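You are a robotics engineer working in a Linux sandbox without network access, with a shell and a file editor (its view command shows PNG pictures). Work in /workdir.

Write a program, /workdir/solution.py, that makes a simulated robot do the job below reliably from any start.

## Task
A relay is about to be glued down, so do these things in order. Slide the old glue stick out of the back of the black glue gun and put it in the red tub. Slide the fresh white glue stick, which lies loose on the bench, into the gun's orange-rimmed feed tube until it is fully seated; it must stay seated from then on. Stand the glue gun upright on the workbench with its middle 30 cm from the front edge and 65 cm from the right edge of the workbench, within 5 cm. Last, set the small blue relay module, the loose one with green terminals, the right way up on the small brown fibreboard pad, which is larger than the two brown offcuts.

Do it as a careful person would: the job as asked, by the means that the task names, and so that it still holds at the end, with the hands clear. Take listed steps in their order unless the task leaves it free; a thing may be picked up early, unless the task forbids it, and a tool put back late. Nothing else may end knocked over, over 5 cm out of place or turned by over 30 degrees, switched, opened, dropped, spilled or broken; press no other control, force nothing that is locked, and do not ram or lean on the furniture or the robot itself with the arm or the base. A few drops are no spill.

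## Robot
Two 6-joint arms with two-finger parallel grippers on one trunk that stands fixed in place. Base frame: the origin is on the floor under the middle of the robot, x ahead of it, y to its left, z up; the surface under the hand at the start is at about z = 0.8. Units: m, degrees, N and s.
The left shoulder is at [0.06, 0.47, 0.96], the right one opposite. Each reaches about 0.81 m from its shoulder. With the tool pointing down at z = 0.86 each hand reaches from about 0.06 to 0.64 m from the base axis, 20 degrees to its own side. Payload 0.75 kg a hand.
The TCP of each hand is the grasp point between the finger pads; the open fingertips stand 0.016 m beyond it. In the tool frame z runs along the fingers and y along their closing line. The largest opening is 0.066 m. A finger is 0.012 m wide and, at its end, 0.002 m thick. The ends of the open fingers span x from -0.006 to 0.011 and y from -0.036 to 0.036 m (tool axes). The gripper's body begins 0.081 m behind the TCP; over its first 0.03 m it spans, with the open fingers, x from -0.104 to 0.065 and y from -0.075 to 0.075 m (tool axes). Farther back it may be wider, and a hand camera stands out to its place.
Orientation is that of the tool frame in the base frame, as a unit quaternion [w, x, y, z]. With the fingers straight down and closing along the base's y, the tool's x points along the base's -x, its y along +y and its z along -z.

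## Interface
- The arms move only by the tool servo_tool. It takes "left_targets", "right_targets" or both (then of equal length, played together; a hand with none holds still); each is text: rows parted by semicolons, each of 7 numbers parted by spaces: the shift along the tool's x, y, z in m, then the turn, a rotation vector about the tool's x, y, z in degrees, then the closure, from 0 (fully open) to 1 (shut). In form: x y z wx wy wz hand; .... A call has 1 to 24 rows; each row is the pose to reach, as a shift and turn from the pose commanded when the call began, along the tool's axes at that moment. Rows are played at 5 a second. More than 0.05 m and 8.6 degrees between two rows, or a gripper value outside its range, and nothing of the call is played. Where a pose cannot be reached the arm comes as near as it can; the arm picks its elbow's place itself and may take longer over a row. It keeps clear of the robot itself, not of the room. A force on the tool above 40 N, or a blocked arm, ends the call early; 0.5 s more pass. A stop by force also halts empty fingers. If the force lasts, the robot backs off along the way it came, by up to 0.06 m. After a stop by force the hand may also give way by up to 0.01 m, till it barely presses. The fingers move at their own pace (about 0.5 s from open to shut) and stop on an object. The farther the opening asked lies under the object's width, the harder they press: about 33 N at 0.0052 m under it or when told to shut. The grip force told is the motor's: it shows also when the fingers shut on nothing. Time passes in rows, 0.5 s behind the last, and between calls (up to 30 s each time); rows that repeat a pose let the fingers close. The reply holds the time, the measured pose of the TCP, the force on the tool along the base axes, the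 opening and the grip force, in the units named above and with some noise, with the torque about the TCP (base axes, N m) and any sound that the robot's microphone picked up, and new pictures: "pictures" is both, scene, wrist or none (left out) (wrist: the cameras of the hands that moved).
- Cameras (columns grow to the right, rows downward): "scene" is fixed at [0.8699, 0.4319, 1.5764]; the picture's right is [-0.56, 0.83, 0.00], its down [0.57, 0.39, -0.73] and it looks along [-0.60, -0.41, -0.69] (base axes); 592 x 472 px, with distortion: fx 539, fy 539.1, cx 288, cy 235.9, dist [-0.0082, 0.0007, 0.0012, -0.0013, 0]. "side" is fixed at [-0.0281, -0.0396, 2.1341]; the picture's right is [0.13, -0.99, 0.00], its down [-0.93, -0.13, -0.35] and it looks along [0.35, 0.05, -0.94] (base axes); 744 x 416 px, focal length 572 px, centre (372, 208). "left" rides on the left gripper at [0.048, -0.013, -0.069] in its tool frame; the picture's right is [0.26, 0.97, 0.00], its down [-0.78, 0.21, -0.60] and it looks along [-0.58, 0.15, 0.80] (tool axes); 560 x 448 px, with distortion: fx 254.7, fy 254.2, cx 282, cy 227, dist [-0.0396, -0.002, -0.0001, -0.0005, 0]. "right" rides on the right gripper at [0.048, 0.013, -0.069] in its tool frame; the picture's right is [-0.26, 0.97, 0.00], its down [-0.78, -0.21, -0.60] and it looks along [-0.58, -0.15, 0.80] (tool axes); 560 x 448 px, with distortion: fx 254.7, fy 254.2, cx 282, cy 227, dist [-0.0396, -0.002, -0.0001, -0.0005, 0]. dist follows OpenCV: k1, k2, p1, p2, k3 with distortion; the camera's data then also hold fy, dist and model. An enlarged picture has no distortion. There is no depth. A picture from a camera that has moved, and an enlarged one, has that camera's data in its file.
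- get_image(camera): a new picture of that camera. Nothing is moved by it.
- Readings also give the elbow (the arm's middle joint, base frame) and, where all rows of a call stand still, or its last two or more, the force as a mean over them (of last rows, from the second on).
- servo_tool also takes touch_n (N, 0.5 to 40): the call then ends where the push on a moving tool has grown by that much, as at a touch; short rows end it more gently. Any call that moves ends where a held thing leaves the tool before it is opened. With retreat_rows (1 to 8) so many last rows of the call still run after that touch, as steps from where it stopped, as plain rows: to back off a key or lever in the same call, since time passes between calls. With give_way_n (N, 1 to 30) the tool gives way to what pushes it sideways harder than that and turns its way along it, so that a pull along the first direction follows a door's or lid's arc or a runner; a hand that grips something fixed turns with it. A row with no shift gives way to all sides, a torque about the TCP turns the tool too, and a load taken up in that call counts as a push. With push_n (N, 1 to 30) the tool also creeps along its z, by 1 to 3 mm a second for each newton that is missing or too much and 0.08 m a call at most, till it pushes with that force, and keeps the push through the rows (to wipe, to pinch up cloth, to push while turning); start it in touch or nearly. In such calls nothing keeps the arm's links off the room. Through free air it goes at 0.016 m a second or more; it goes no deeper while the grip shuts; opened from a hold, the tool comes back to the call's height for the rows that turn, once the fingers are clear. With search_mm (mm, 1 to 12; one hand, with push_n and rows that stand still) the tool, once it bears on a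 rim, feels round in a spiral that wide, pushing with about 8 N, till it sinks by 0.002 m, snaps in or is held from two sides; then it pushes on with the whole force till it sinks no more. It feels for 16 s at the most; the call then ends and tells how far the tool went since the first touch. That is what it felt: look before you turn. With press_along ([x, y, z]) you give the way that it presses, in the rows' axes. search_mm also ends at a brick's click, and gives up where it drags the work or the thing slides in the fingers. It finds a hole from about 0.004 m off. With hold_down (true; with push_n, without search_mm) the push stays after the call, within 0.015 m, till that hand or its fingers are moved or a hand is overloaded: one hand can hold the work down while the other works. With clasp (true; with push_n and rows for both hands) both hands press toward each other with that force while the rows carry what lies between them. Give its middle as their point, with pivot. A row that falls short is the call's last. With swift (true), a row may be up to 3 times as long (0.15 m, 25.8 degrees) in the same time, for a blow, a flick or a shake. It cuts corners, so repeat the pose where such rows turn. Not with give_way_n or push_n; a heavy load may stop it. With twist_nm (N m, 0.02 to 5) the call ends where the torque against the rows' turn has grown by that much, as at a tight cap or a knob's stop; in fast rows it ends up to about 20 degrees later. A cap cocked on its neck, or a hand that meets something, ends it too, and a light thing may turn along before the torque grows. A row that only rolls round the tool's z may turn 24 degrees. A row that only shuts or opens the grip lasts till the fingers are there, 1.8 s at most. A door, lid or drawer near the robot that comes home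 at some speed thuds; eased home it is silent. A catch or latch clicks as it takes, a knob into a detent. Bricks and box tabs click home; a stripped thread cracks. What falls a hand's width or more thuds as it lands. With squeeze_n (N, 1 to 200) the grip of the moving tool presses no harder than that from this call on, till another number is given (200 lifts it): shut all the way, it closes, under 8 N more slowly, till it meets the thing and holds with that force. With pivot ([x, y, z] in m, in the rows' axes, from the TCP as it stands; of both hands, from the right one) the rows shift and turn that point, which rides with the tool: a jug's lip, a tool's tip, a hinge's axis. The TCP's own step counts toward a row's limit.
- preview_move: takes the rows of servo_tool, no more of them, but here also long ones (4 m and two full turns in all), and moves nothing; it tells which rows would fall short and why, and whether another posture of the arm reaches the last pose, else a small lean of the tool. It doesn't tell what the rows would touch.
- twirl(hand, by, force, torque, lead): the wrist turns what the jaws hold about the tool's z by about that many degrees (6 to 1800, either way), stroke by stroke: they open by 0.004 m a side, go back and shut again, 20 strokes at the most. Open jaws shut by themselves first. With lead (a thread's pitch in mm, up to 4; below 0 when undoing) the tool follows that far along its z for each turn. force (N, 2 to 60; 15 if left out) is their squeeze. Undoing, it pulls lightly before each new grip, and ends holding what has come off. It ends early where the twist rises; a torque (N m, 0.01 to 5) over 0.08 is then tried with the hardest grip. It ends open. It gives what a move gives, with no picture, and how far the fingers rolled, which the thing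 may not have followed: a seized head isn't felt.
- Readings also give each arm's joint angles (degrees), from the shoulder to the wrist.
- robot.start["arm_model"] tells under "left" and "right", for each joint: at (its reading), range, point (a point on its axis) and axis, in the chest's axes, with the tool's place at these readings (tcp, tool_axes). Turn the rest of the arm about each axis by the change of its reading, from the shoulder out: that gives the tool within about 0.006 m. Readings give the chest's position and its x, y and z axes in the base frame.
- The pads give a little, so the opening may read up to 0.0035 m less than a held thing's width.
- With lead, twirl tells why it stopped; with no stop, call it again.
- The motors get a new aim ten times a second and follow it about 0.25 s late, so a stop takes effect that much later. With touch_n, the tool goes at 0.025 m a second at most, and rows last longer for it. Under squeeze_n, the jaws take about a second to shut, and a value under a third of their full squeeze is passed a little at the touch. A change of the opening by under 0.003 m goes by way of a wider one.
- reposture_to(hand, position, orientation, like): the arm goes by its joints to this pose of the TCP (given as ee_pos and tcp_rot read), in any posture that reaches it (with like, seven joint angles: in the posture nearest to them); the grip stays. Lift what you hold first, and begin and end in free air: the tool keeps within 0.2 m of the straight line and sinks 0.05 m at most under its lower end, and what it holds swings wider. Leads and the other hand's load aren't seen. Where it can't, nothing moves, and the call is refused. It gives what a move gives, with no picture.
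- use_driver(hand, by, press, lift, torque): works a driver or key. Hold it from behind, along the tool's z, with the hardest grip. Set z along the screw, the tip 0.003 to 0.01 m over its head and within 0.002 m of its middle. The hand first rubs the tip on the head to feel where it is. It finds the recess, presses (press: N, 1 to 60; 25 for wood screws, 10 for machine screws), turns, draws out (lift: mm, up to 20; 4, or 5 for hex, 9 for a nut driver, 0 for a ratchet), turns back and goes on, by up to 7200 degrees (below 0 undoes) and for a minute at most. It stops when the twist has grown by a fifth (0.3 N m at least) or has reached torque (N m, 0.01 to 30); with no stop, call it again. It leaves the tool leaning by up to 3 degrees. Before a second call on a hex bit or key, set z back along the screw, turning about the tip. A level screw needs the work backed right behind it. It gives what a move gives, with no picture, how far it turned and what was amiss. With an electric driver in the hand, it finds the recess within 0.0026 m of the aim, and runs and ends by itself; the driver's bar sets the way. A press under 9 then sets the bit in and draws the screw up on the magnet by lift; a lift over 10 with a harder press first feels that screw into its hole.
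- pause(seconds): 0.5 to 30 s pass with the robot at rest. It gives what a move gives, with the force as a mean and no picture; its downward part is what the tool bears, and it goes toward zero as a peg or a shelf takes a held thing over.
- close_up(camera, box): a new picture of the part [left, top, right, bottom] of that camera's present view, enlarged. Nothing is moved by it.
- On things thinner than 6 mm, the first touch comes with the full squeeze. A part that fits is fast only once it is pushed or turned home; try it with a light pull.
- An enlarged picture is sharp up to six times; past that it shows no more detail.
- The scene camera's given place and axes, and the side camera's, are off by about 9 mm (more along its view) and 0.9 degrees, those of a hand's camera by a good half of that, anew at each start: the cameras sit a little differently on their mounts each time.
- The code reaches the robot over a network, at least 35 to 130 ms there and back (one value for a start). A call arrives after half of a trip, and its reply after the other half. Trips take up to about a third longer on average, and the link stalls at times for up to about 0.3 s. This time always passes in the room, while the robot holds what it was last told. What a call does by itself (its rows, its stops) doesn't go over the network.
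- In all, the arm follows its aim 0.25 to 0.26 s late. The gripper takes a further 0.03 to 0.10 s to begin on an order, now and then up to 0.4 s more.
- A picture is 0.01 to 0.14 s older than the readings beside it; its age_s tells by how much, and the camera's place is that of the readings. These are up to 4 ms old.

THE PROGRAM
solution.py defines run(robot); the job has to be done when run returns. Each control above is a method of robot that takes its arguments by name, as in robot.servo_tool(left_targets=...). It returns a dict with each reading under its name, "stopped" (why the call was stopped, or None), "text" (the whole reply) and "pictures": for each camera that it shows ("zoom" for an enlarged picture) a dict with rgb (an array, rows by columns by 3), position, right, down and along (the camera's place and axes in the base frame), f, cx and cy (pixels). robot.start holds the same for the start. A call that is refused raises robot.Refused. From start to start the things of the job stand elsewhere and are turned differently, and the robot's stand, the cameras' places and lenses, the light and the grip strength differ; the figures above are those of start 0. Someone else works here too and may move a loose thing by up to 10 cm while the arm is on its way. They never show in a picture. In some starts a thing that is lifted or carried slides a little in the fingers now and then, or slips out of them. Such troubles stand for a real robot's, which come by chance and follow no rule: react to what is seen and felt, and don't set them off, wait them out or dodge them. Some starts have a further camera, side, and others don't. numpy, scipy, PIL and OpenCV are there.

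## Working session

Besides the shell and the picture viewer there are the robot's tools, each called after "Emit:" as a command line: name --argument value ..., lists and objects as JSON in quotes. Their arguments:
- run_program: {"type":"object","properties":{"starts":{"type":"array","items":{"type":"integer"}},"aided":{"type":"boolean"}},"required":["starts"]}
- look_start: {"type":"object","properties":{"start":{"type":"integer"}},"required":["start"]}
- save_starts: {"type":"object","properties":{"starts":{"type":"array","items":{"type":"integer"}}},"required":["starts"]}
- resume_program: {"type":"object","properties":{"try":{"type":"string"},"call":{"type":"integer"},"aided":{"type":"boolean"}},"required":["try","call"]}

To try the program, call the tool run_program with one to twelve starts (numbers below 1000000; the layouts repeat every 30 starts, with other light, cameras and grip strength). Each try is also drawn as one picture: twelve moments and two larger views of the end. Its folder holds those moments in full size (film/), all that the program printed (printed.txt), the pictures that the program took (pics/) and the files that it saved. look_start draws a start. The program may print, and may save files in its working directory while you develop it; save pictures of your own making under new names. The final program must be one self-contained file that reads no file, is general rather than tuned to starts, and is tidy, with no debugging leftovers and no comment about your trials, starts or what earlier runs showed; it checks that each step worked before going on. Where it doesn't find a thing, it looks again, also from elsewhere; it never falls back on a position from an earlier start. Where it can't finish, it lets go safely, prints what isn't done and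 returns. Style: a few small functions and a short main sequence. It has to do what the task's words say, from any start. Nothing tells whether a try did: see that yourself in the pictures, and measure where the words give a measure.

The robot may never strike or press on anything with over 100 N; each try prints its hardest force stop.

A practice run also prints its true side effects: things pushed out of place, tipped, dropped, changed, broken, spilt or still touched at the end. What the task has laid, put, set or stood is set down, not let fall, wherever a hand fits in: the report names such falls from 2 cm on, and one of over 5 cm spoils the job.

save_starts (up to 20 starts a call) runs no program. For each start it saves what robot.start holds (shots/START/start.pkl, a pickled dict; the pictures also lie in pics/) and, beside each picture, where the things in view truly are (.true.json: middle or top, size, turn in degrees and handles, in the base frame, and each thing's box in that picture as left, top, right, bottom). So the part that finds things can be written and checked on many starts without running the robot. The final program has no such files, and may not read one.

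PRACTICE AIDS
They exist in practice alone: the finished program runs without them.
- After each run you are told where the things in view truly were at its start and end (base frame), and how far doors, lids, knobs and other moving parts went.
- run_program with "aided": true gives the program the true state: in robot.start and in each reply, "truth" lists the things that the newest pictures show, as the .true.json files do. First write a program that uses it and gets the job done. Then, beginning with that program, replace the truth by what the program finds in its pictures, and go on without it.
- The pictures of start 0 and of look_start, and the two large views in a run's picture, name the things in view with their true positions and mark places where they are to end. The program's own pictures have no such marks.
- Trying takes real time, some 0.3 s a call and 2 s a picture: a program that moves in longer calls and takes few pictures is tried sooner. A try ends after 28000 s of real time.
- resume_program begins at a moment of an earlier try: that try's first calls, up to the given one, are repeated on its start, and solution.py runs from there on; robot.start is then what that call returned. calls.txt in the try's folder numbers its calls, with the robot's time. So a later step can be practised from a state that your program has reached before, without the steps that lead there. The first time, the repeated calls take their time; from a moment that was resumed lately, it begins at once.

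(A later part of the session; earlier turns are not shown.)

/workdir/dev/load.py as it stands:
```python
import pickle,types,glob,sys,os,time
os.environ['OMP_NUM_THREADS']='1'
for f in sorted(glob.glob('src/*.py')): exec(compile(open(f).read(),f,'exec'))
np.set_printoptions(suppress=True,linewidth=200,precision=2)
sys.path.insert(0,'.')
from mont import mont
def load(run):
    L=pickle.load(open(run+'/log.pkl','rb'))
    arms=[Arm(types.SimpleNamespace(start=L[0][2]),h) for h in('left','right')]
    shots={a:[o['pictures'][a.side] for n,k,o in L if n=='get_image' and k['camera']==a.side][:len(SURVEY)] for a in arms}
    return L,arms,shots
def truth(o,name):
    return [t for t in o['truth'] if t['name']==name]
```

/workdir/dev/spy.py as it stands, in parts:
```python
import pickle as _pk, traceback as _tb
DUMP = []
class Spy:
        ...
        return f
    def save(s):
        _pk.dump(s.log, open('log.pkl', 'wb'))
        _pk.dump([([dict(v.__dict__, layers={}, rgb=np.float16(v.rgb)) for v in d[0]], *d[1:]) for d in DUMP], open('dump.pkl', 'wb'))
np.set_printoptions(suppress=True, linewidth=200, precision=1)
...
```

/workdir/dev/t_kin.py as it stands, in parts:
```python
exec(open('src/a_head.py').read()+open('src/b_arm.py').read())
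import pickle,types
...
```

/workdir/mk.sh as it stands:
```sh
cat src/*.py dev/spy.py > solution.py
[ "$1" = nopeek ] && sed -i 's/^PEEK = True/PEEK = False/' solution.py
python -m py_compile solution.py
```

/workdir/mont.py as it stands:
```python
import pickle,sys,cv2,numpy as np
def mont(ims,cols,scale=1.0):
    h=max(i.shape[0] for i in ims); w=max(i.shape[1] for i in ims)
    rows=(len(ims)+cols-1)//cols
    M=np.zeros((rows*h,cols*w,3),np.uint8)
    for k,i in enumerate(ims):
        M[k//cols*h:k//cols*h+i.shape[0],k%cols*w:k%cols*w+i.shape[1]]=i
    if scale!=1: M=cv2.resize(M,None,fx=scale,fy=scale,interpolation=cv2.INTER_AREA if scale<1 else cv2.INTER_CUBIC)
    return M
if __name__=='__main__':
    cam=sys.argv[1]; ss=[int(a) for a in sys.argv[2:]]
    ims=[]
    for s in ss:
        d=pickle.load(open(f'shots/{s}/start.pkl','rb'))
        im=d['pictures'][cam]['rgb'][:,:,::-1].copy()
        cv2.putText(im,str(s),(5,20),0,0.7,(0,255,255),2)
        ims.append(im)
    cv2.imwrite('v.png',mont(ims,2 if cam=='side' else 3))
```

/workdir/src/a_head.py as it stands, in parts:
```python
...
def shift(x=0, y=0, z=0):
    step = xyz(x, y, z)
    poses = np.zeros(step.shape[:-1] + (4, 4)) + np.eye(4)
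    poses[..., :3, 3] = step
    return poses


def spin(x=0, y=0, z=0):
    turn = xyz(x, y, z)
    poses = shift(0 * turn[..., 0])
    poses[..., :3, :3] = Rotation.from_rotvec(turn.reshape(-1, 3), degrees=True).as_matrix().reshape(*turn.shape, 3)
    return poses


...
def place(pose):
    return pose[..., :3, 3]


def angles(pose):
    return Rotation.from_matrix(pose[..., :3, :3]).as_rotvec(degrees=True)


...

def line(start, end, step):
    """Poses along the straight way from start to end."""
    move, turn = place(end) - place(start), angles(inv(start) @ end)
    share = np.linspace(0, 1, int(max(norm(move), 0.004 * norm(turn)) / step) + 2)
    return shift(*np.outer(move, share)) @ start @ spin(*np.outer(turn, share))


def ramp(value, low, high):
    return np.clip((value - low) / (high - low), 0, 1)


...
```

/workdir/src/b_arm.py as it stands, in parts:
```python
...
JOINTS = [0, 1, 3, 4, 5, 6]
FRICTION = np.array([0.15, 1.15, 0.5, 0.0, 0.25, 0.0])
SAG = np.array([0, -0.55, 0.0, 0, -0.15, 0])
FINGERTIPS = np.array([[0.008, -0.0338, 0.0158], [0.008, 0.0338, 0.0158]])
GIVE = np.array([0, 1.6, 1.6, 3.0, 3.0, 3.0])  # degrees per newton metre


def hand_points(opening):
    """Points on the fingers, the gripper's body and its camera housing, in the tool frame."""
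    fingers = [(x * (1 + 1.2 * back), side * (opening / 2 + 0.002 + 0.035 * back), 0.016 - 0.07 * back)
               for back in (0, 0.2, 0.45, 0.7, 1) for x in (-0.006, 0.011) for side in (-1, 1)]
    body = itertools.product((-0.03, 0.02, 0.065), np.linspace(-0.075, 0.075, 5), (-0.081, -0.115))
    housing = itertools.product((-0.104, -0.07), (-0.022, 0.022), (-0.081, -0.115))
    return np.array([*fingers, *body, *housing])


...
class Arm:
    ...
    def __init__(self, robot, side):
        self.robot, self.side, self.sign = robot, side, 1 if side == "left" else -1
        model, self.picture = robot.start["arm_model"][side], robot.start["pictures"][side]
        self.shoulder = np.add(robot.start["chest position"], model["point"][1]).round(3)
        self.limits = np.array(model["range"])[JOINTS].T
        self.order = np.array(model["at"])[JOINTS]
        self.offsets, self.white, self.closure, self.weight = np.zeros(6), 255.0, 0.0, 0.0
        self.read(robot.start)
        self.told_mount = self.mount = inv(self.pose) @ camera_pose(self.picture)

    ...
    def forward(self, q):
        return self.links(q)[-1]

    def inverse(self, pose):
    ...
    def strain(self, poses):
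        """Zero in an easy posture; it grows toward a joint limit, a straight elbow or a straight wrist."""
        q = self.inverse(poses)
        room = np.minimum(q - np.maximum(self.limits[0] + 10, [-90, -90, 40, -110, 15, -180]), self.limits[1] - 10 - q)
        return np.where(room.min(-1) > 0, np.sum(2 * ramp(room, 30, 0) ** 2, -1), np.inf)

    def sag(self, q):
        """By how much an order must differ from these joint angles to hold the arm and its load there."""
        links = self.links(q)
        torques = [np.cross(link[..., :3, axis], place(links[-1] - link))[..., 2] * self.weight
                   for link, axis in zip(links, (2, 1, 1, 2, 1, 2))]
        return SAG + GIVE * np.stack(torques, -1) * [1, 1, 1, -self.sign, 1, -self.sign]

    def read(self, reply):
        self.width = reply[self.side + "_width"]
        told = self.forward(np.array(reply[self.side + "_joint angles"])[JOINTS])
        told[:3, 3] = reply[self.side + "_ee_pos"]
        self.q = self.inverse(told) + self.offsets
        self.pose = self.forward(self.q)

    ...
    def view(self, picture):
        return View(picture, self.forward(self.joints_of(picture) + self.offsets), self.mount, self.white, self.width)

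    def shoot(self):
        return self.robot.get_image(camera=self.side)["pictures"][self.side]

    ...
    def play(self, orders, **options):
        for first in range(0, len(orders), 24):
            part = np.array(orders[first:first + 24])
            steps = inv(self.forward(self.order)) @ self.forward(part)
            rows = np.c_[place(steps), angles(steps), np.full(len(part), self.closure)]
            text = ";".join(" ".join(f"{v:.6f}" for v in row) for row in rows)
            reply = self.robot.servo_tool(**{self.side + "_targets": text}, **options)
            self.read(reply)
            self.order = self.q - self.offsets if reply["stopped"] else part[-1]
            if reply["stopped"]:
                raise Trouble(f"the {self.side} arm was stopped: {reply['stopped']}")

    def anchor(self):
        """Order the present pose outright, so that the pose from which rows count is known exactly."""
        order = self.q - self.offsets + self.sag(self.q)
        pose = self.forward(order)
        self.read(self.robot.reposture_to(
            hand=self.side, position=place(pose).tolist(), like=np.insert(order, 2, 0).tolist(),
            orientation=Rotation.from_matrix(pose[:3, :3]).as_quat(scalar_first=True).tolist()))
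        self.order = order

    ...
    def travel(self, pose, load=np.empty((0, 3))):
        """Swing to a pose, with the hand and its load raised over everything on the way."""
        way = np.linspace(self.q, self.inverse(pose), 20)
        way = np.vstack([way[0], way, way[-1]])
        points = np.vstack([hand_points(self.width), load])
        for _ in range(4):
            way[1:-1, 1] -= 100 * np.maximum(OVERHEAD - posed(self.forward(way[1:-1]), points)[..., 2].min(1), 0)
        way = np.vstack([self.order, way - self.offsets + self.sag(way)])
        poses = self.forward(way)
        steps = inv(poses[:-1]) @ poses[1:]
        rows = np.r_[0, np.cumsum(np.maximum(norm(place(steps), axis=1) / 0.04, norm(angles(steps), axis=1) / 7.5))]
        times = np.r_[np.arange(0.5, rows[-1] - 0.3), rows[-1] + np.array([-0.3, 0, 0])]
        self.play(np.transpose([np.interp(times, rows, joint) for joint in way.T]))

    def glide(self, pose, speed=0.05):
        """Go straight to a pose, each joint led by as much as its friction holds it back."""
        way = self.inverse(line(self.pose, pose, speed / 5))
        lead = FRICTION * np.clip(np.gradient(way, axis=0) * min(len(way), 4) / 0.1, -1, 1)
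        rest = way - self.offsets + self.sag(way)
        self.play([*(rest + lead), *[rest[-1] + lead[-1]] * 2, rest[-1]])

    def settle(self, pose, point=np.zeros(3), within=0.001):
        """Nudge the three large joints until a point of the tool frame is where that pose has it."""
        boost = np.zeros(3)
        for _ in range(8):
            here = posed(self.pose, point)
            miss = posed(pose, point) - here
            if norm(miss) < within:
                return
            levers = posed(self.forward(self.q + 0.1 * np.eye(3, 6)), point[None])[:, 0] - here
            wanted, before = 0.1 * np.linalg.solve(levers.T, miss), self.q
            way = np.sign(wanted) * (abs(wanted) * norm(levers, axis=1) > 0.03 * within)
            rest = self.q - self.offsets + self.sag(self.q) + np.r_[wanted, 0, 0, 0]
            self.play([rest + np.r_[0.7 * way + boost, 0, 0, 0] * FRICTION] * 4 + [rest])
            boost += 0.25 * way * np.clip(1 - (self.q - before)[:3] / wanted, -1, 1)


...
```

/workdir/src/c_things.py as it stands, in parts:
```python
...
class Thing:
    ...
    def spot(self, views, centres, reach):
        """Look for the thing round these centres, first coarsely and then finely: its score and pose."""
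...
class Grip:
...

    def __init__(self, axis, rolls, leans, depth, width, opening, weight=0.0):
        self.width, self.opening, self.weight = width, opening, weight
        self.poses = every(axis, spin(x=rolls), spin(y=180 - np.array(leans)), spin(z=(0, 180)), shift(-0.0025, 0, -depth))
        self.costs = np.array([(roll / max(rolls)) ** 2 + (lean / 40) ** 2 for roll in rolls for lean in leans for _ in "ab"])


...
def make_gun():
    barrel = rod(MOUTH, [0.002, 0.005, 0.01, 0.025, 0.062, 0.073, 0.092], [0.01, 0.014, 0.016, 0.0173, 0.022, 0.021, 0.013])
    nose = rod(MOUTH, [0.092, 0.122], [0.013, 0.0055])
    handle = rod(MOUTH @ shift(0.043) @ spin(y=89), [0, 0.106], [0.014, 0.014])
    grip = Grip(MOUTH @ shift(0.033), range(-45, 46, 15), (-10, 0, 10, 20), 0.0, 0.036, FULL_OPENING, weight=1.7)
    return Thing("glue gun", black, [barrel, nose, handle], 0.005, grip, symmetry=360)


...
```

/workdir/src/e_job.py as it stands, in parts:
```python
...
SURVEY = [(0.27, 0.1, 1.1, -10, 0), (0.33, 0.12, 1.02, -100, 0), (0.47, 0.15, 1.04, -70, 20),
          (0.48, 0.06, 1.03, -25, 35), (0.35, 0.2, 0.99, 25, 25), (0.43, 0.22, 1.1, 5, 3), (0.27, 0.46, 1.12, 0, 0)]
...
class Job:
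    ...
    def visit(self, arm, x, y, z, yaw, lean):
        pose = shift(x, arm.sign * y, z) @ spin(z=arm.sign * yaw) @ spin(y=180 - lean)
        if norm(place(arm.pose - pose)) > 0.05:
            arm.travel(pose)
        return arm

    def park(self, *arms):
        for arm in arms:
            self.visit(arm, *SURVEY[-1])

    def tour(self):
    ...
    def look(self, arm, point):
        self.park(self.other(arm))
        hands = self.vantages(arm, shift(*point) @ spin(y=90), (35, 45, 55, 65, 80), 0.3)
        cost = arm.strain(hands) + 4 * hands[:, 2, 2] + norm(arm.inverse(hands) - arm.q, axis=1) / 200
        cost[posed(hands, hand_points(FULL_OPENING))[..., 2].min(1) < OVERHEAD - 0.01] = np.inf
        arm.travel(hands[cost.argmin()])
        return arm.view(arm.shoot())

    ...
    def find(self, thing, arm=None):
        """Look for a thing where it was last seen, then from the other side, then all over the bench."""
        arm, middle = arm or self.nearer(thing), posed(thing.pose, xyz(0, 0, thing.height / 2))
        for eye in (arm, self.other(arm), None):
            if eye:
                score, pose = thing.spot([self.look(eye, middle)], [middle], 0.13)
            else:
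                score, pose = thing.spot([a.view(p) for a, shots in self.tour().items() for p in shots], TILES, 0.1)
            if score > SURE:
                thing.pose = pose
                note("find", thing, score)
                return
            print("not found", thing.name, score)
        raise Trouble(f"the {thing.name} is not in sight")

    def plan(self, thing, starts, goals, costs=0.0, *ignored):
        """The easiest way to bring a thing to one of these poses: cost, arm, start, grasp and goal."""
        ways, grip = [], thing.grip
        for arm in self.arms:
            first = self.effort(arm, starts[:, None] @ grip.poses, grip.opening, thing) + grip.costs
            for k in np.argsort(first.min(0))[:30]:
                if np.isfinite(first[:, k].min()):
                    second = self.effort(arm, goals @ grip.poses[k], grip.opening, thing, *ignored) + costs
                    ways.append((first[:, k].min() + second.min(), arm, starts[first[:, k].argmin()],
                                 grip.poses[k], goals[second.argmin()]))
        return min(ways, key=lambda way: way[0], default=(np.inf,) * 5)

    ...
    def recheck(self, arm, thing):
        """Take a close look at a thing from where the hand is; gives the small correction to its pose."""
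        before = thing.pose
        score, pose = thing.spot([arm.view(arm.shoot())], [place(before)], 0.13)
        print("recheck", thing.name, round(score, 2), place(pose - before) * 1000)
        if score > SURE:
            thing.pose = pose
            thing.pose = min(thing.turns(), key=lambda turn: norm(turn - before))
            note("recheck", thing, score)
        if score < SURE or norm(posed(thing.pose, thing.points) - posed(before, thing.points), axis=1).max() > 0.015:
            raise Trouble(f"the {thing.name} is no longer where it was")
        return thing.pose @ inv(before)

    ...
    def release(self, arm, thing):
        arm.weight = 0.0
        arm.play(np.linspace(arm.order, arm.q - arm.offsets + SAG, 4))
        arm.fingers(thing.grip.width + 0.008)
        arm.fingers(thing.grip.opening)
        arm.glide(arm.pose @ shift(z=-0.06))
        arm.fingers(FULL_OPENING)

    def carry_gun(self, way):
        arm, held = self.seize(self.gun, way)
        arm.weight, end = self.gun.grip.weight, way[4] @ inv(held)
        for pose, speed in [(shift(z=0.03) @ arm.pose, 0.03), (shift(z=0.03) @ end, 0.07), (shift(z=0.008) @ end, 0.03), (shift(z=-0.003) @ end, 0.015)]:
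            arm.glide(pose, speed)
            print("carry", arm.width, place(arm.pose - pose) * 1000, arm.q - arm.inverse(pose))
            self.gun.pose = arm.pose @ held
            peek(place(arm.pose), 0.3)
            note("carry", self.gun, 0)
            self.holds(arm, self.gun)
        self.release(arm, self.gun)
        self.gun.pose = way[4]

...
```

Emit:
run_program --starts '[29,7,3]' --aided true

```text
start 29: the program ran to its end; ended at 169 s after 64 calls; force stops 0; side effects: none; picture: runs/010_start29/film.png
truly, at the start (base frame, m): hot glue stick middle [0.621, 0.096, 0.904], turned 113.0 degrees; spent cell tub middle [0.278, -0.198, 0.82], turned -75.0 degrees; hot glue stick middle [0.413, -0.096, 0.804], turned 83.0 degrees; glue gun feed tube top [0.608, 0.125, 0.866], turned -96.0 degrees; glue gun middle [0.619, 0.101, 0.86], turned 113.0 degrees; workbench middle [0.67, 0.21, 0.4], turned -90.0 degrees; relay module middle [0.255, 0.036, 0.808], turned 101.0 degrees; fibreboard mounting pad middle [0.282, 0.129, 0.803], turned -97.0 degrees; fibreboard offcut middle [0.53, 0.55, 0.801], turned -20.0 degrees; wired circuit board middle [0.61, 0.7, 0.81], turned -84.0 degrees; heatproof board middle [0.61, 0.69, 0.802], turned -90.0 degrees; test button middle [0.566, -0.239, 0.823], slid to -0.0 (shut 0.0, open 0.002); cap middle [0.365, -0.5, 0.929], turned -90.0 degrees; cell tester middle [0.58, -0.21, 0.815], turned -90.0 degrees
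truly, at the end (base frame, m): hot glue stick middle [0.621, 0.096, 0.904], turned 113.0 degrees; spent cell tub middle [0.278, -0.198, 0.82], turned -75.0 degrees; hot glue stick middle [0.413, -0.096, 0.804], turned 83.0 degrees; glue gun feed tube top [0.608, 0.125, 0.866], turned -96.0 degrees; glue gun middle [0.619, 0.101, 0.86], turned 113.0 degrees; workbench middle [0.67, 0.21, 0.4], turned -90.0 degrees; relay module middle [0.255, 0.036, 0.808], turned 101.0 degrees; fibreboard mounting pad middle [0.282, 0.129, 0.803], turned -97.0 degrees; cap middle [0.365, -0.5, 0.929], turned -90.0 degrees; bottle of rinse water middle [0.365, -0.5, 0.868], turned -90.0 degrees; flux cleaning toothbrush middle [0.275, -0.55, 0.808], turned -82.0 degrees; lab beaker middle [0.38, -0.605, 0.847], turned -90.0 degrees; load switch middle [0.538, 0.4, 0.824], turned to -12.0 degrees (shut -12.0, open 12.0); charge switch middle [0.538, 0.355, 0.824], turned to -12.0 degrees (shut -12.0, open 12.0); fibreboard offcut middle [0.53, 0.55, 0.801], turned -20.0 degrees; speed dial middle [0.538, 0.305, 0.829], turned to 0.0 degrees (shut 0.0, open 240.0)
truly, parts that move: test button slides from 0 (shut) to 2 (open) mm: -0 at the start, -0 to -0 on the way, -0 at the end; load switch turns from -12 (shut) to 12 (open) degrees: -12 at the start, -12 to -12 on the way, -12 at the end; charge switch turns from -12 (shut) to 12 (open) degrees: -12 at the start, -12 to -12 on the way, -12 at the end; speed dial turns from 0 (shut) to 240 (open) degrees: 0 at the start, 0 to 0 on the way, 0 at the end; fan test button slides from 0 (shut) to 2 (open) mm: -0 at the start, -0 to -0 on the way, -0 at the end; motor shaft turns from 0 (shut) to 360 (open) degrees: 0 at the start,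 0 to 0 on the way, 0 at the end; front charger bay spring slides from -2 (shut) to 1 (open) mm: -1.6 at the start, -1.6 to -1.6 on the way, -1.6 at the end
clock: 6.3
left_ee_pos: [0.2701, 0.4589, 1.1203]
left_tcp_rot: [0.004, -0.001, 1.0, 0.007]
left_wrist_force: [2.6, 1.4, 4.8]
left_ft_torque: [-0.05, 0.41, -0.01]
left_width: 0.066
left_finger_force: 0 6.3 [-0.6 -5.6 -1.1  0.  -2.3  0.4]
clock: 7.1
left_ee_pos: [0.2701, 0.4589, 1.1202]
left_tcp_rot: [0.004, -0.001, 1.0, 0.007]
left_wrist_force: [3.9, 0.4, 3.7]
left_ft_torque: [-0.05, 0.37, -0.02]
left_width: 0.066
left_finger_force: 0 7.1 [ 0.  -5.5 -1.  -0.  -0.5  0. ]

start 7: the program ran to its end; ended at 181 s after 66 calls; force stops 0; side effects: none; picture: runs/010_start7/film.png
truly, at the start (base frame, m): hot glue stick middle [0.621, 0.046, 0.904], turned 113.0 degrees; spent cell tub middle [0.444, -0.344, 0.82], turned -45.0 degrees; hot glue stick middle [0.421, -0.054, 0.804], turned -50.0 degrees; glue gun feed tube top [0.608, 0.075, 0.866], turned -96.0 degrees; glue gun middle [0.619, 0.051, 0.86], turned 113.0 degrees; workbench middle [0.67, 0.16, 0.4], turned -90.0 degrees; relay module middle [0.254, -0.017, 0.808], turned 116.0 degrees; fibreboard mounting pad middle [0.308, 0.22, 0.803], turned -116.0 degrees; fan test button middle [0.538, 0.198, 0.825], slid to -0.0 (shut 0.0, open 0.002); test button middle [0.566, -0.289, 0.823], slid to -0.0 (shut 0.0, open 0.002); cell tester middle [0.58, -0.26, 0.815], turned -90.0 degrees; speed dial middle [0.538, 0.255, 0.829], turned to 0.0 degrees (shut 0.0, open 240.0); glue gun trigger middle [0.618, 0.052, 0.839], turned to -0.0 degrees (shut 0.0, open 16.0); red motor wire middle [0.607, 0.193, 0.838]; charge switch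 middle [0.538, 0.305, 0.824], turned to -12.0 degrees (shut -12.0, open 12.0); battery board middle [0.59, 0.235, 0.822], turned -90.0 degrees
truly, at the end (base frame, m): hot glue stick middle [0.621, 0.046, 0.904], turned 113.0 degrees; spent cell tub middle [0.444, -0.344, 0.82], turned -45.0 degrees; hot glue stick middle [0.421, -0.054, 0.804], turned -50.0 degrees; glue gun feed tube top [0.608, 0.075, 0.866], turned -96.0 degrees; glue gun middle [0.619, 0.051, 0.86], turned 113.0 degrees; workbench middle [0.67, 0.16, 0.4], turned -90.0 degrees; relay module middle [0.254, -0.017, 0.808], turned 116.0 degrees; fibreboard mounting pad middle [0.308, 0.22, 0.803], turned -116.0 degrees; cap middle [0.365, -0.55, 0.929], turned -90.0 degrees; bottle of rinse water middle [0.365, -0.55, 0.868], turned -90.0 degrees; flux cleaning toothbrush middle [0.275, -0.6, 0.808], turned -82.0 degrees; lab beaker middle [0.38, -0.655, 0.847], turned -90.0 degrees; fibreboard offcut middle [0.53, 0.5, 0.801], turned -20.0 degrees; load switch middle [0.538, 0.35, 0.824], turned to -12.0 degrees (shut -12.0, open 12.0); charge switch middle [0.538, 0.305, 0.824], turned to -12.0 degrees (shut -12.0, open 12.0); speed dial middle [0.538, 0.255, 0.829], turned to 0.0 degrees (shut 0.0, open 240.0)
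truly, parts that move: fan test button slides from 0 (shut) to 2 (open) mm: -0 at the start, -0 to -0 on the way, -0 at the end; test button slides from 0 (shut) to 2 (open) mm: -0 at the start, -0 to -0 on the way, -0 at the end; speed dial turns from 0 (shut) to 240 (open) degrees: 0 at the start, 0 to 0 on the way, 0 at the end; glue gun trigger turns from 0 (shut) to 16 (open) degrees: -0 at the start, -0 to -0 on the way, -0 at the end; charge switch turns from -12 (shut) to 12 (open) degrees: -12 at the start, -12 to -12 on the way, -12 at the end; load switch turns from -12 (shut) to 12 (open) degrees: -12 at the start, -12 to -12 on the way, -12 at the end; motor shaft turns from 0 (shut) to 360 (open) degrees: 0 at the start, 0 to 0 on the way, 0 at the end
clock: 6.9
left_ee_pos: [0.2715, 0.4627, 1.1193]
left_tcp_rot: [0.003, 0.0, 1.0, -0.01]
left_wrist_force: [2.3, -1.2, 3.0]
left_ft_torque: [0.1, 0.32, 0.07]
left_width: 0.0659
left_finger_force: 0.1
l 6.9 [-0.  -4.2 -2.5  0.  -1.3 -0. ]
clock: 7.7
left_ee_pos: [0.2715, 0.4627, 1.1193]
left_tcp_rot: [0.003, 0.0, 1.0, -0.01]
left_wrist_force: [3.0, -0.1, 3.6]
left_ft_torque: [0.1, 0.31, 0.03]
left_width: 0.0659
left_finger_force: 0.1
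l 7.7 [ 0.8 -5.6 -0.7  0.  -1.7  0.8]

start 3: the program ran to its end; ended at 181 s after 65 calls; force stops 0; side effects: none; picture: runs/010_start3/film.png
truly, at the start (base frame, m): hot glue stick middle [0.621, 0.096, 0.904], turned 113.0 degrees; spent cell tub middle [0.451, -0.254, 0.82], turned -70.0 degrees; hot glue stick middle [0.524, 0.048, 0.804], turned -124.0 degrees; glue gun feed tube top [0.608, 0.125, 0.866], turned -96.0 degrees; glue gun middle [0.619, 0.101, 0.86], turned 113.0 degrees; workbench middle [0.67, 0.21, 0.4], turned -90.0 degrees; relay module middle [0.283, -0.063, 0.808], turned -156.0 degrees; fibreboard mounting pad middle [0.368, 0.272, 0.803], turned 52.0 degrees; fan test button middle [0.538, 0.248, 0.825], slid to -0.0 (shut 0.0, open 0.002); speed dial middle [0.538, 0.305, 0.829], turned to 0.0 degrees (shut 0.0, open 240.0); glue gun trigger middle [0.618, 0.102, 0.839], turned to -0.0 degrees (shut 0.0, open 16.0); red motor wire middle [0.607, 0.243, 0.838]; battery board middle [0.59, 0.285, 0.822], turned -90.0 degrees; lithium cell with the torn sleeve middle [0.626, 0.176, 0.814], turned 92.0 degrees; black battery wire middle [0.626, 0.247, 0.831]; black current sensor link wire middle [0.612, 0.24, 0.81]
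truly, at the end (base frame, m): hot glue stick middle [0.621, 0.096, 0.904], turned 113.0 degrees; spent cell tub middle [0.451, -0.254, 0.82], turned -70.0 degrees; hot glue stick middle [0.524, 0.048, 0.804], turned -124.0 degrees; glue gun feed tube top [0.608, 0.125, 0.866], turned -96.0 degrees; glue gun middle [0.619, 0.101, 0.86], turned 113.0 degrees; workbench middle [0.67, 0.21, 0.4], turned -90.0 degrees; relay module middle [0.283, -0.063, 0.808], turned -156.0 degrees; fibreboard mounting pad middle [0.368, 0.272, 0.803], turned 52.0 degrees; cap middle [0.365, -0.5, 0.929], turned -90.0 degrees; bottle of rinse water middle [0.365, -0.5, 0.868], turned -90.0 degrees; flux cleaning toothbrush middle [0.275, -0.55, 0.808], turned -82.0 degrees; lab beaker middle [0.38, -0.605, 0.847], turned -90.0 degrees; speed dial middle [0.538, 0.305, 0.829], turned to 0.0 degrees (shut 0.0, open 240.0)
truly, parts that move: fan test button slides from 0 (shut) to 2 (open) mm: -0 at the start, -0 to -0 on the way, -0 at the end; speed dial turns from 0 (shut) to 240 (open) degrees: 0 at the start, 0 to 0 on the way, 0 at the end; glue gun trigger turns from 0 (shut) to 16 (open) degrees: -0 at the start, -0 to -0 on the way, -0 at the end; test button slides from 0 (shut) to 2 (open) mm: -0 at the start, -0 to -0 on the way, -0 at the end
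clock: 6.8
left_ee_pos: [0.2725, 0.462, 1.1191]
left_tcp_rot: [0.005, -0.001, 1.0, -0.008]
left_wrist_force: [2.7, 1.5, 4.6]
left_ft_torque: [-0.12, 0.34, -0.09]
left_width: 0.0659
left_finger_force:  6.8 [ 1.1 -4.5 -1.7 -0.  -0.8  1.1]
clock: 7.6
left_ee_pos: [0.2725, 0.462, 1.119]
left_tcp_rot: [0.005, -0.001, 1.0, -0.008]
left_wrist_force: [3.2, 1.4, 4.1]
left_ft_torque: [-0.08, 0.35, -0.09]
left_width: 0.0659
left_finger_force: 0 7.6 [ 0.3 -5.7 -0.9  0.  -0.5  0.3]
```

```bash
cd /workdir && python dev/t_lag.py runs/010_start*
```

```text
183
```

View /workdir/v.png

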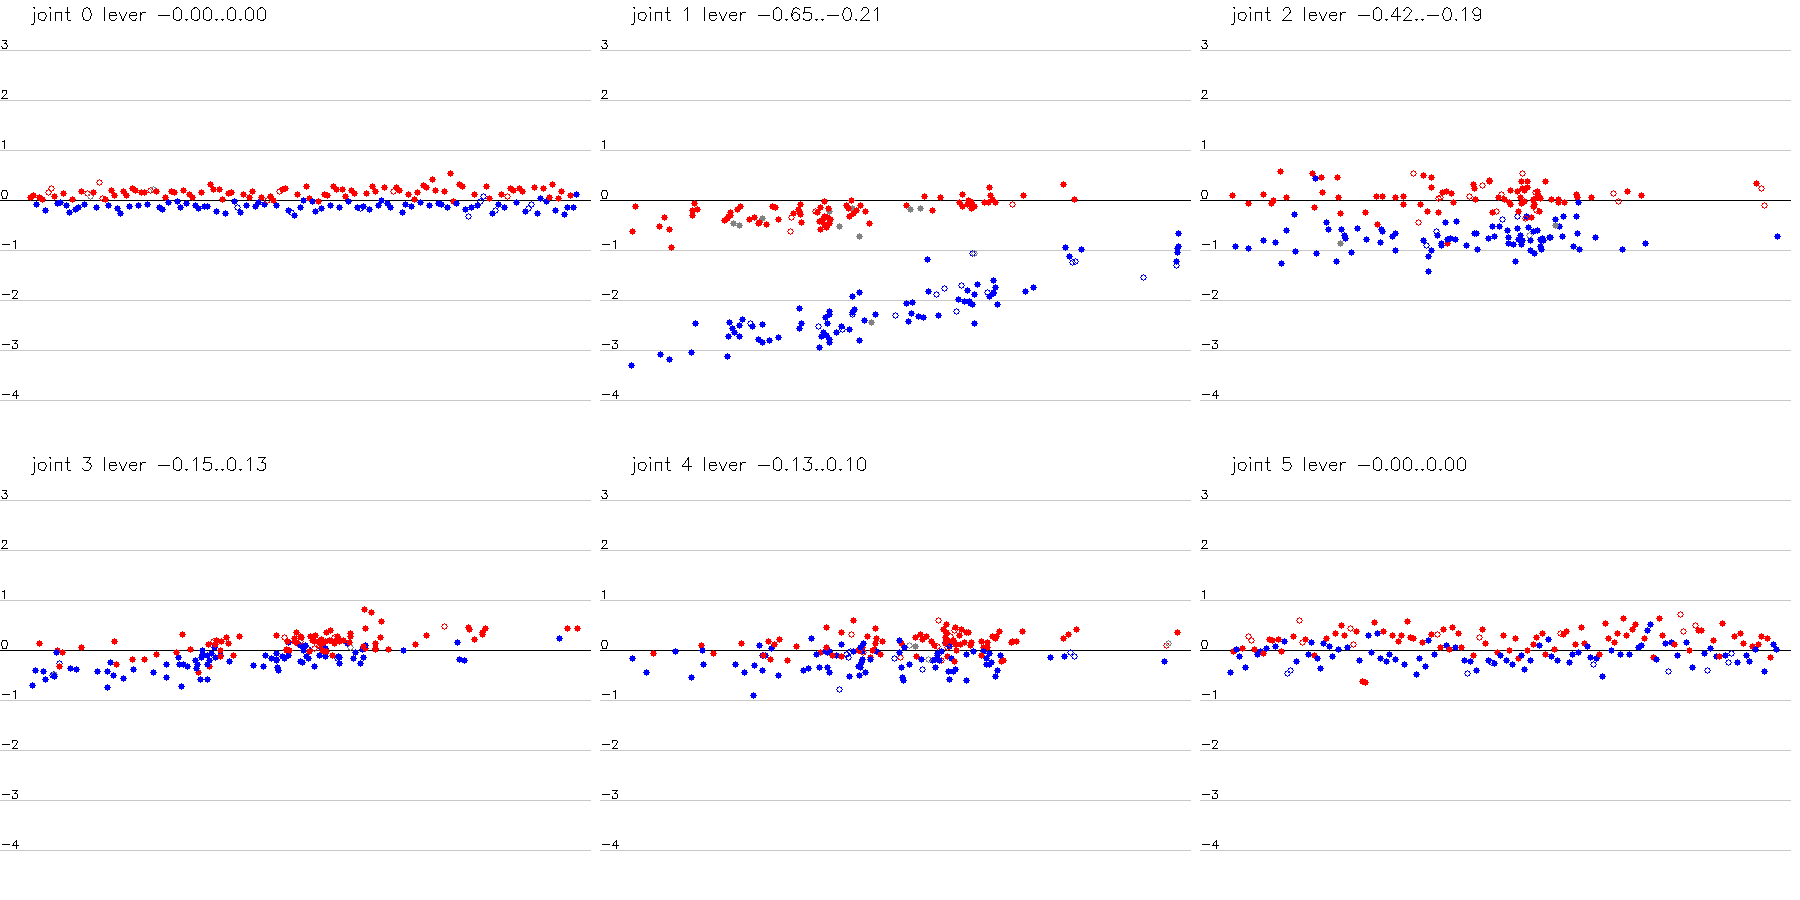

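```bash
cd /workdir && cat > dev/t_lag3.py <<'E'
exec(open('dev/load.py').read())
D=[];W=[];N=[]
for r,run in enumerate(sys.argv[1:]):
    L,arms,shots=load(run)
    print(np.std([o['right_joint angles'] for n,k,o in L[8:25]],0),np.std([o['right_tcp_rot'] for n,k,o in L[8:25]],0)*1000)
    for n,k,o in L:
        for a in arms:
            if n=='reposture_to' and k['hand']==a.side: a.order=np.array(k['like'])[JOINTS]; a.read(o); a.dead=False
            if n=='servo_tool' and a.side+'_targets' in k:
                rows=np.array([[float(x) for x in r.split()] for r in k[a.side+'_targets'].split(';')])
                Q=a.inverse(a.forward(a.order)@shift(*rows[:,:3].T)@spin(*rows[:,3:6].T)); q0=a.q; a.read(o); a.order=Q[-1]
                if getattr(a,'dead',1) or len(Q)!=8 or abs(a.q-q0).max()>6: continue
                links=a.links(a.q)
                lev=[np.array([np.cross(l[:3,ax],place(p-l))[2] for l,ax in zip(links,(2,1,1,2,1,2))])*[1,1,1,-a.sign,1,-a.sign] for p in (links[-1],links[4],links[2])]
                D.append((a.order-a.q,a.q-q0,*lev)); W.append(2*r+(a.sign<0))
                N.append(angles(inv(a.pose)[:3,:3]@Rotation.from_quat(o[a.side+'_tcp_rot'],scalar_first=True).as_matrix()))
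D=np.array(D); W=np.array(W); lag,dq,l1,l2,l3=D.transpose(1,0,2); print(len(D),'rot diff',np.std(N,0))
for j in range(6):
    ok=abs(dq[:,j])>0.4; s=np.sign(dq[:,j])
    for name,lv in (('tcp',l1),('wrist',l2),('mix',(l1+2*l2+l3)/4))[:3 if j==1 else 2 if j==2 else 1]:
        A=np.c_[s*0+1,lv[:,j],s,s*abs(lv[:,j])][ok]; c=np.linalg.lstsq(A,lag[ok,j],rcond=1e-6)[0]; e=lag[ok,j]-A@c
        print(j,name,c,'rms',e.std().round(2),'mid',np.array([e[W[ok]==w].mean() for w in range(W.max()+1)]),'half',np.array([(e*s[ok])[W[ok]==w].mean() for w in range(W.max()+1)]))
E
python dev/t_lag3.py runs/010_start*
```

```text
[0.02 0.   0.   0.04 0.   0.05 0.  ] [0.24 0.   0.   0.  ]
[0.04 0.   0.   0.04 0.04 0.04 0.02] [0.5  0.38 0.   0.  ]
[0.05 0.02 0.   0.14 0.09 0.13 0.05] [0.32 0.24 0.   0.87]
108 rot diff [0.07 0.06 0.07]
0 tcp [-0.    0.    0.13  0.  ] rms 0.08 mid [-0.03  0.02 -0.02  0.01  0.02 -0.  ] half [-0.02 -0.02  0.   -0.02  0.01  0.05]
1 tcp [0.27 3.29 0.41 1.44] rms 0.22 mid [ 0.14 -0.01 -0.01 -0.17  0.07  0.  ] half [-0.13  0.06 -0.02  0.12 -0.06 -0.01]
1 wrist [0.41 3.81 0.3  1.81] rms 0.17 mid [ 0.09 -0.01  0.03 -0.08 -0.01 -0.01] half [-0.13  0.08 -0.03  0.08 -0.   -0.02]
1 mix [0.21 3.95 0.4  1.84] rms 0.16 mid [ 0.11 -0.01  0.01 -0.1   0.01 -0.  ] half [-0.13  0.08 -0.03  0.1  -0.02 -0.02]
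2 tcp [-0.34 -0.01  0.47 -0.18] rms 0.23 mid [-0.08  0.01 -0.01  0.06  0.03 -0.02] half [ 0.02  0.11 -0.04 -0.02 -0.02 -0.05]
2 wrist [-1.15 -2.77  1.18 -2.59] rms 0.23 mid [-0.08  0.02 -0.02  0.06  0.03 -0.02] half [ 0.02  0.1  -0.04 -0.02 -0.02 -0.04]
3 tcp [0.03 2.37 0.15 0.33] rms 0.15 mid [ 0.02 -0.02  0.   -0.01 -0.01  0.01] half [ 0.03 -0.   -0.03  0.03 -0.02 -0.  ]
4 tcp [-0.03  0.96  0.22 -1.24] rms 0.2 mid [ 0.02 -0.07  0.01 -0.04  0.05  0.02] half [ 0.    0.05  0.01  0.01 -0.07 -0.01]
5 tcp [0.03 0.   0.12 0.  ] rms 0.21 mid [-0.04  0.08 -0.04 -0.04  0.04 -0.01] half [-0.06  0.    0.06 -0.05  0.    0.05]
```

```bash
cd /workdir && python - <<'E'
import re
s=open('src/a_head.py').read()
i=s.index('def line('); j=s.index('def ramp')
s=s[:i]+'''def between(start, end, share):
    """The pose at that share of the straight way from start to end."""
    return shift(*(share * place(end - start)).T) @ start @ spin(*(share * angles(inv(start) @ end)).T)


'''+s[j:]
open('src/a_head.py','w').write(s)

s=open('src/b_arm.py').read()
i=s.index('FRICTION = '); j=s.index('\n\ndef hand_points')
s=s[:i]+'''FINGERTIPS = np.array([[0.008, -0.0338, 0.0158], [0.008, 0.0338, 0.0158]])
# How far each joint trails its order: degrees, and degrees per metre of the hand's leverage on it.
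FRICTION, LEVER_FRICTION = np.array([0.13, 0.4, 0.42, 0.15, 0.15, 0.1]), np.array([0, 1.45, 0, 0, 0, 0])
OWN_SAG, GUN_SAG = np.array([0, 2.8, 1.0, 2.4, 1.0, 0]), np.array([0, 2.0, 1.5, 3.0, 2.0, 0])
'''+s[j:]
i=s.index('    def sag('); j=s.index('    def read(')
s=s[:i]+'''    def levers(self, q):
        links = self.links(q)
        return np.stack([np.cross(link[..., :3, axis], place(links[-1] - link))[..., 2]
                         for link, axis in zip(links, (2, 1, 1, 2, 1, 2))], -1) * [1, 1, 1, -self.sign, 1, 1]

    def resting(self, q):
        """The order that holds the arm and its load at these joint angles."""
        return q - self.offsets + (OWN_SAG + self.laden * GUN_SAG) * self.levers(q)

    def friction(self, q):
        return FRICTION + LEVER_FRICTION * abs(self.levers(q))

'''+s[j:]
s=s.replace('self.weight = np.zeros(6), 255.0, 0.0, 0.0','self.laden = np.zeros(6), 255.0, 0.0, False')
s=s.replace('order = self.q - self.offsets + self.sag(self.q)\n        pose','order = self.resting(self.q)\n        pose')
s=s.replace('way - self.offsets + self.sag(way)','self.resting(way)')
s=s.replace('''        way = self.inverse(line(self.pose, pose, speed / 5))
        lead = FRICTION *''','''        length = max(norm(place(pose - self.pose)), 0.004 * norm(angles(inv(self.pose) @ pose)))
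        way = self.inverse(between(self.pose, pose, np.linspace(0, 1, int(5 * length / speed) + 2)[:, None]))
        lead = self.friction(way) *''')
s=s.replace('''            rest = self.q - self.offsets + self.sag(self.q) + np.r_[wanted, 0, 0, 0]
            self.play([rest + np.r_[0.7 * way + boost, 0, 0, 0] * FRICTION] * 4 + [rest])
''','''            rest = np.r_[self.resting(self.q)[:3] + wanted, self.order[3:]]
            self.play([rest + np.r_[0.7 * way + boost, 0, 0, 0] * self.friction(self.q)] * 4 + [rest])
            LOG.append((self.side, _, wanted, way, boost.copy(), self.q - before, norm(miss)))
''')
s=s.replace('self.order = self.q - self.offsets if reply','self.order = self.resting(self.q) if reply')
open('src/b_arm.py','w').write(s)

s=open('src/c_things.py').read()
s=s.replace('weight=0.0','heavy=False').replace('self.weight = width, opening, weight','self.heavy = width, opening, heavy').replace('weight=1.7','heavy=True')
open('src/c_things.py','w').write(s)

s=open('src/e_job.py').read()
s=s.replace('''            self.visit(arm, *SURVEY[-1])
''','''            self.visit(arm, *SURVEY[-1]).anchor()
''')
s=s.replace('''        arm.weight = 0.0
        arm.play(np.linspace(arm.order, arm.q - arm.offsets + SAG, 4))''','''        arm.laden = False
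        arm.play(np.linspace(arm.order, arm.resting(arm.q), 4))''')
s=s.replace("arm.weight, end = self.gun.grip.weight,","arm.laden, end = True,")
s=s.replace('''*ignored) + costs
''','''*ignored) + costs
                    for share in np.linspace(0.1, 0.9, 7) if grip.heavy else []:
                        second += 0.3 * arm.strain(shift(z=0.03) @ between(starts[0] @ grip.poses[k], goals @ grip.poses[k], share))
''')
s=s.replace('''                score, pose = thing.spot([self.look(eye, middle)], [middle], 0.13)
''','''                thing.views = [self.look(eye, middle)]
                score, pose = thing.spot(thing.views, [middle], 0.13)
''')
s=s.replace('''        score, pose = thing.spot([arm.view(arm.shoot())], [place(before)], 0.13)
''','''        view = arm.view(arm.shoot())
        score, pose = thing.spot([view], [place(before)], 0.13)
        if thing is self.gun and norm(place(pose - before)) < 0.015:
            print("single", place(pose - before) * 1000, angles(inv(before) @ pose)[2])
            score, pose = thing.spot([view, *thing.views], [place(before)], 0.01)
''')
open('src/e_job.py','w').write(s)
s=open('dev/spy.py').read()
s=s.replace("DUMP = []","DUMP = []; LOG = []").replace("    def save(s):\n","    def save(s):\n        _pk.dump(LOG, open('settle.pkl', 'wb'))\n")
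open('dev/spy.py','w').write(s)
E
sh mk.sh
```

```text
(no output)
```

Emit:
run_program --starts '[29]' --aided true

```text
start 29: the program ran to its end; ended at 167 s after 90 calls; force stops 0; side effects: glue stick is still touched; picture: runs/011_start29/film.png
truly, at the start (base frame, m): hot glue stick middle [0.621, 0.096, 0.904], turned 113.0 degrees; spent cell tub middle [0.278, -0.198, 0.82], turned -75.0 degrees; hot glue stick middle [0.413, -0.096, 0.804], turned 83.0 degrees; glue gun feed tube top [0.608, 0.125, 0.866], turned -96.0 degrees; glue gun middle [0.619, 0.101, 0.86], turned 113.0 degrees; workbench middle [0.67, 0.21, 0.4], turned -90.0 degrees; relay module middle [0.255, 0.036, 0.808], turned 101.0 degrees; fibreboard mounting pad middle [0.282, 0.129, 0.803], turned -97.0 degrees; fibreboard offcut middle [0.53, 0.55, 0.801], turned -20.0 degrees; wired circuit board middle [0.61, 0.7, 0.81], turned -84.0 degrees; heatproof board middle [0.61, 0.69, 0.802], turned -90.0 degrees; test button middle [0.566, -0.239, 0.823], slid to -0.0 (shut 0.0, open 0.002); cap middle [0.365, -0.5, 0.929], turned -90.0 degrees; cell tester middle [0.58, -0.21, 0.815], turned -90.0 degrees
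truly, at the end (base frame, m): hot glue stick middle [0.279, -0.194, 0.924], turned 74.0 degrees; spent cell tub middle [0.278, -0.198, 0.82], turned -75.0 degrees; hot glue stick middle [0.413, -0.096, 0.804], turned 83.0 degrees; glue gun feed tube top [0.38, 0.052, 0.864], turned -36.0 degrees; glue gun middle [0.407, 0.049, 0.858], turned 173.0 degrees; workbench middle [0.67, 0.21, 0.4], turned -90.0 degrees; relay module middle [0.255, 0.036, 0.808], turned 101.0 degrees; fibreboard mounting pad middle [0.282, 0.129, 0.803], turned -97.0 degrees; cap middle [0.365, -0.5, 0.929], turned -90.0 degrees; bottle of rinse water middle [0.365, -0.5, 0.868], turned -90.0 degrees; glue gun trigger middle [0.406, 0.049, 0.838], turned to -0.0 degrees (shut 0.0, open 16.0); test button middle [0.566, -0.239, 0.823], slid to -0.0 (shut 0.0, open 0.002); cell tester middle [0.58, -0.21, 0.815], turned -90.0 degrees; flux cleaning toothbrush middle [0.275, -0.55, 0.808], turned -82.0 degrees; load switch middle [0.538, 0.4, 0.824], turned to -12.0 degrees (shut -12.0, open 12.0); charge switch middle [0.538, 0.355, 0.824], turned to -12.0 degrees (shut -12.0, open 12.0)
truly, parts that move: test button slides from 0 (shut) to 2 (open) mm: -0 at the start, -0 to -0 on the way, -0 at the end; load switch turns from -12 (shut) to 12 (open) degrees: -12 at the start, -12 to -12 on the way, -12 at the end; charge switch turns from -12 (shut) to 12 (open) degrees: -12 at the start, -12 to -12 on the way, -12 at the end; speed dial turns from 0 (shut) to 240 (open) degrees: 0 at the start, 0 to 0 on the way, 0 at the end; fan test button slides from 0 (shut) to 2 (open) mm: -0 at the start, -0 to -0 on the way, -0 at the end; glue gun trigger turns from 0 (shut) to 16 (open) degrees: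 -0 at the start, -0 to -0 on the way, -0 at the end; back holder bay spring slides from -2 (shut) to 1 (open) mm: -0.1 at the start, -0.1 to -0.1 on the way, -0.1 at the end; tester bay spring slides from -2 (shut) to 1 (open) mm: -1.6 at the start, -1.6 to -1.6 on the way, -1.6 at the end
552
[32] survey glue gun 0.53 at [627.5 102.5 800. ] 113.0 err [ 8.5  1.5 -0.9] 0.0 tilt 0
[32] survey fresh stick 0.27 at [422.6 -95.4 800. ] 82.6 err [ 9.6  0.6 -0.5] -0.4 tilt 0
[32] survey relay 0.57 at [262.5  37.3 800. ] 12.6 err [7.5 1.3 0.5] 1.6 tilt 0
[32] survey tub 0.66 at [ 287.5 -197.5  800. ] 105.5 err [9.5 0.5 0. ] 0.5 tilt 0
[32] survey pad 0.71 at [290.  129.2 800. ] 82.4 err [8.  0.2 0. ] -0.6 tilt 0
[35] find glue gun 0.68 at [626.5 103.5 800. ] 113.0 err [ 7.5  2.5 -0.9] 0.0 tilt 0
single [-0.5  0.5  0. ] 1.329530628440939
recheck glue gun 0.68 [ 1. -1.  0.]
[38] recheck glue gun 0.68 at [627.5 102.5 800. ] 114.3 err [ 8.5  1.5 -0.9] 1.3 tilt 0
at grasp [-0.2 -0.3 -0.3] [0.1 0.1 0. ]
closed 0.0384 [-0.5 -0.4 -0.5]
carry 0.0304 [ 2.9 -2.  21.3] [ 0.  -1.3 -0.7  0.1  0.  -0.2]
[53] carry glue gun 0.00 at [633.2  98.9 851.6] 114.2 err [11.3 -5.  32.6] 2.2 tilt 5
carry 0.0299 [ 1.3 -0.7  9.9] [-0.1 -1.  -0.1 -0.2 -0.1 -0.3]
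[55] carry glue gun 0.00 at [420.2  60.1 840. ] 179.7 err [10.6 -1.1 33.1] 3.7 tilt 8
carry 0.0299 [ 3.5 -2.6 25.8] [ 0.1 -2.3 -0.4 -1.4  0.4 -0.6]
[57] carry glue gun 0.00 at [424.8  57.5 834.1] 179.2 err [14.6 -0.3 34.2] 3.2 tilt 7
carry 0.0303 [ 4.6 -5.8 36.3] [ 0.3 -3.1 -0.7 -1.8  0.3 -0.6]
[59] carry glue gun 0.00 at [427.2  52.8 833.8] 178.9 err [15.1 -1.1 33.8] 2.9 tilt 6
[68] find glue gun 0.72 at [415.5  52.  800. ] 177.5 err [7.5 2.  1.1] 1.5 tilt 1
single [ 1. -4.  0.] -1.9942959426613853
recheck glue gun 0.68 [ 1. -1.  0.]
[72] recheck glue gun 0.68 at [416.5  51.  800. ] 175.5 err [8.5 1.  1.1] -0.5 tilt 1
at grasp [ 0.   0.4 -0.3] [-0.1  0.1  0.2]
closed 0.006 [ 0.4  0.4 -0.4]
[85] pull glue gun 0.00 at [416.5  51.  800. ] 175.5 err [9.5 1.  1.1] 2.5 tilt 1
[87] pull glue gun 0.00 at [416.5  51.  800. ] 175.5 err [9.5 2.  1.1] 2.5 tilt 1
recheck tub 0.0 [ -6. -26.   0.]
 recent call last):
  File "solution.py", line 877, in run
    try: _run(SPY)
         ~~~~^^^^^
  File "solution.py", line 835, in run
    job.pull_old()
    ~~~~~~~~~~~~^^
  File "solution.py", line 788, in pull_old
    self.put(arm, self.old, held, way[4], self.tub)
    ~~~~~~~~^^^^^^^^^^^^^^^^^^^^^^^^^^^^^^^^^^^^^^^
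  File "solution.py", line 770, in put
    goal = self.recheck(arm, base) @ goal
           ~~~~~~~~~~~~^^^^^^^^^^^
  File "solution.py", line 712, in recheck
    raise Trouble(f"the {thing.name} is no longer where it was")
<run_path>.Trouble: the tub is no longer where it was
```

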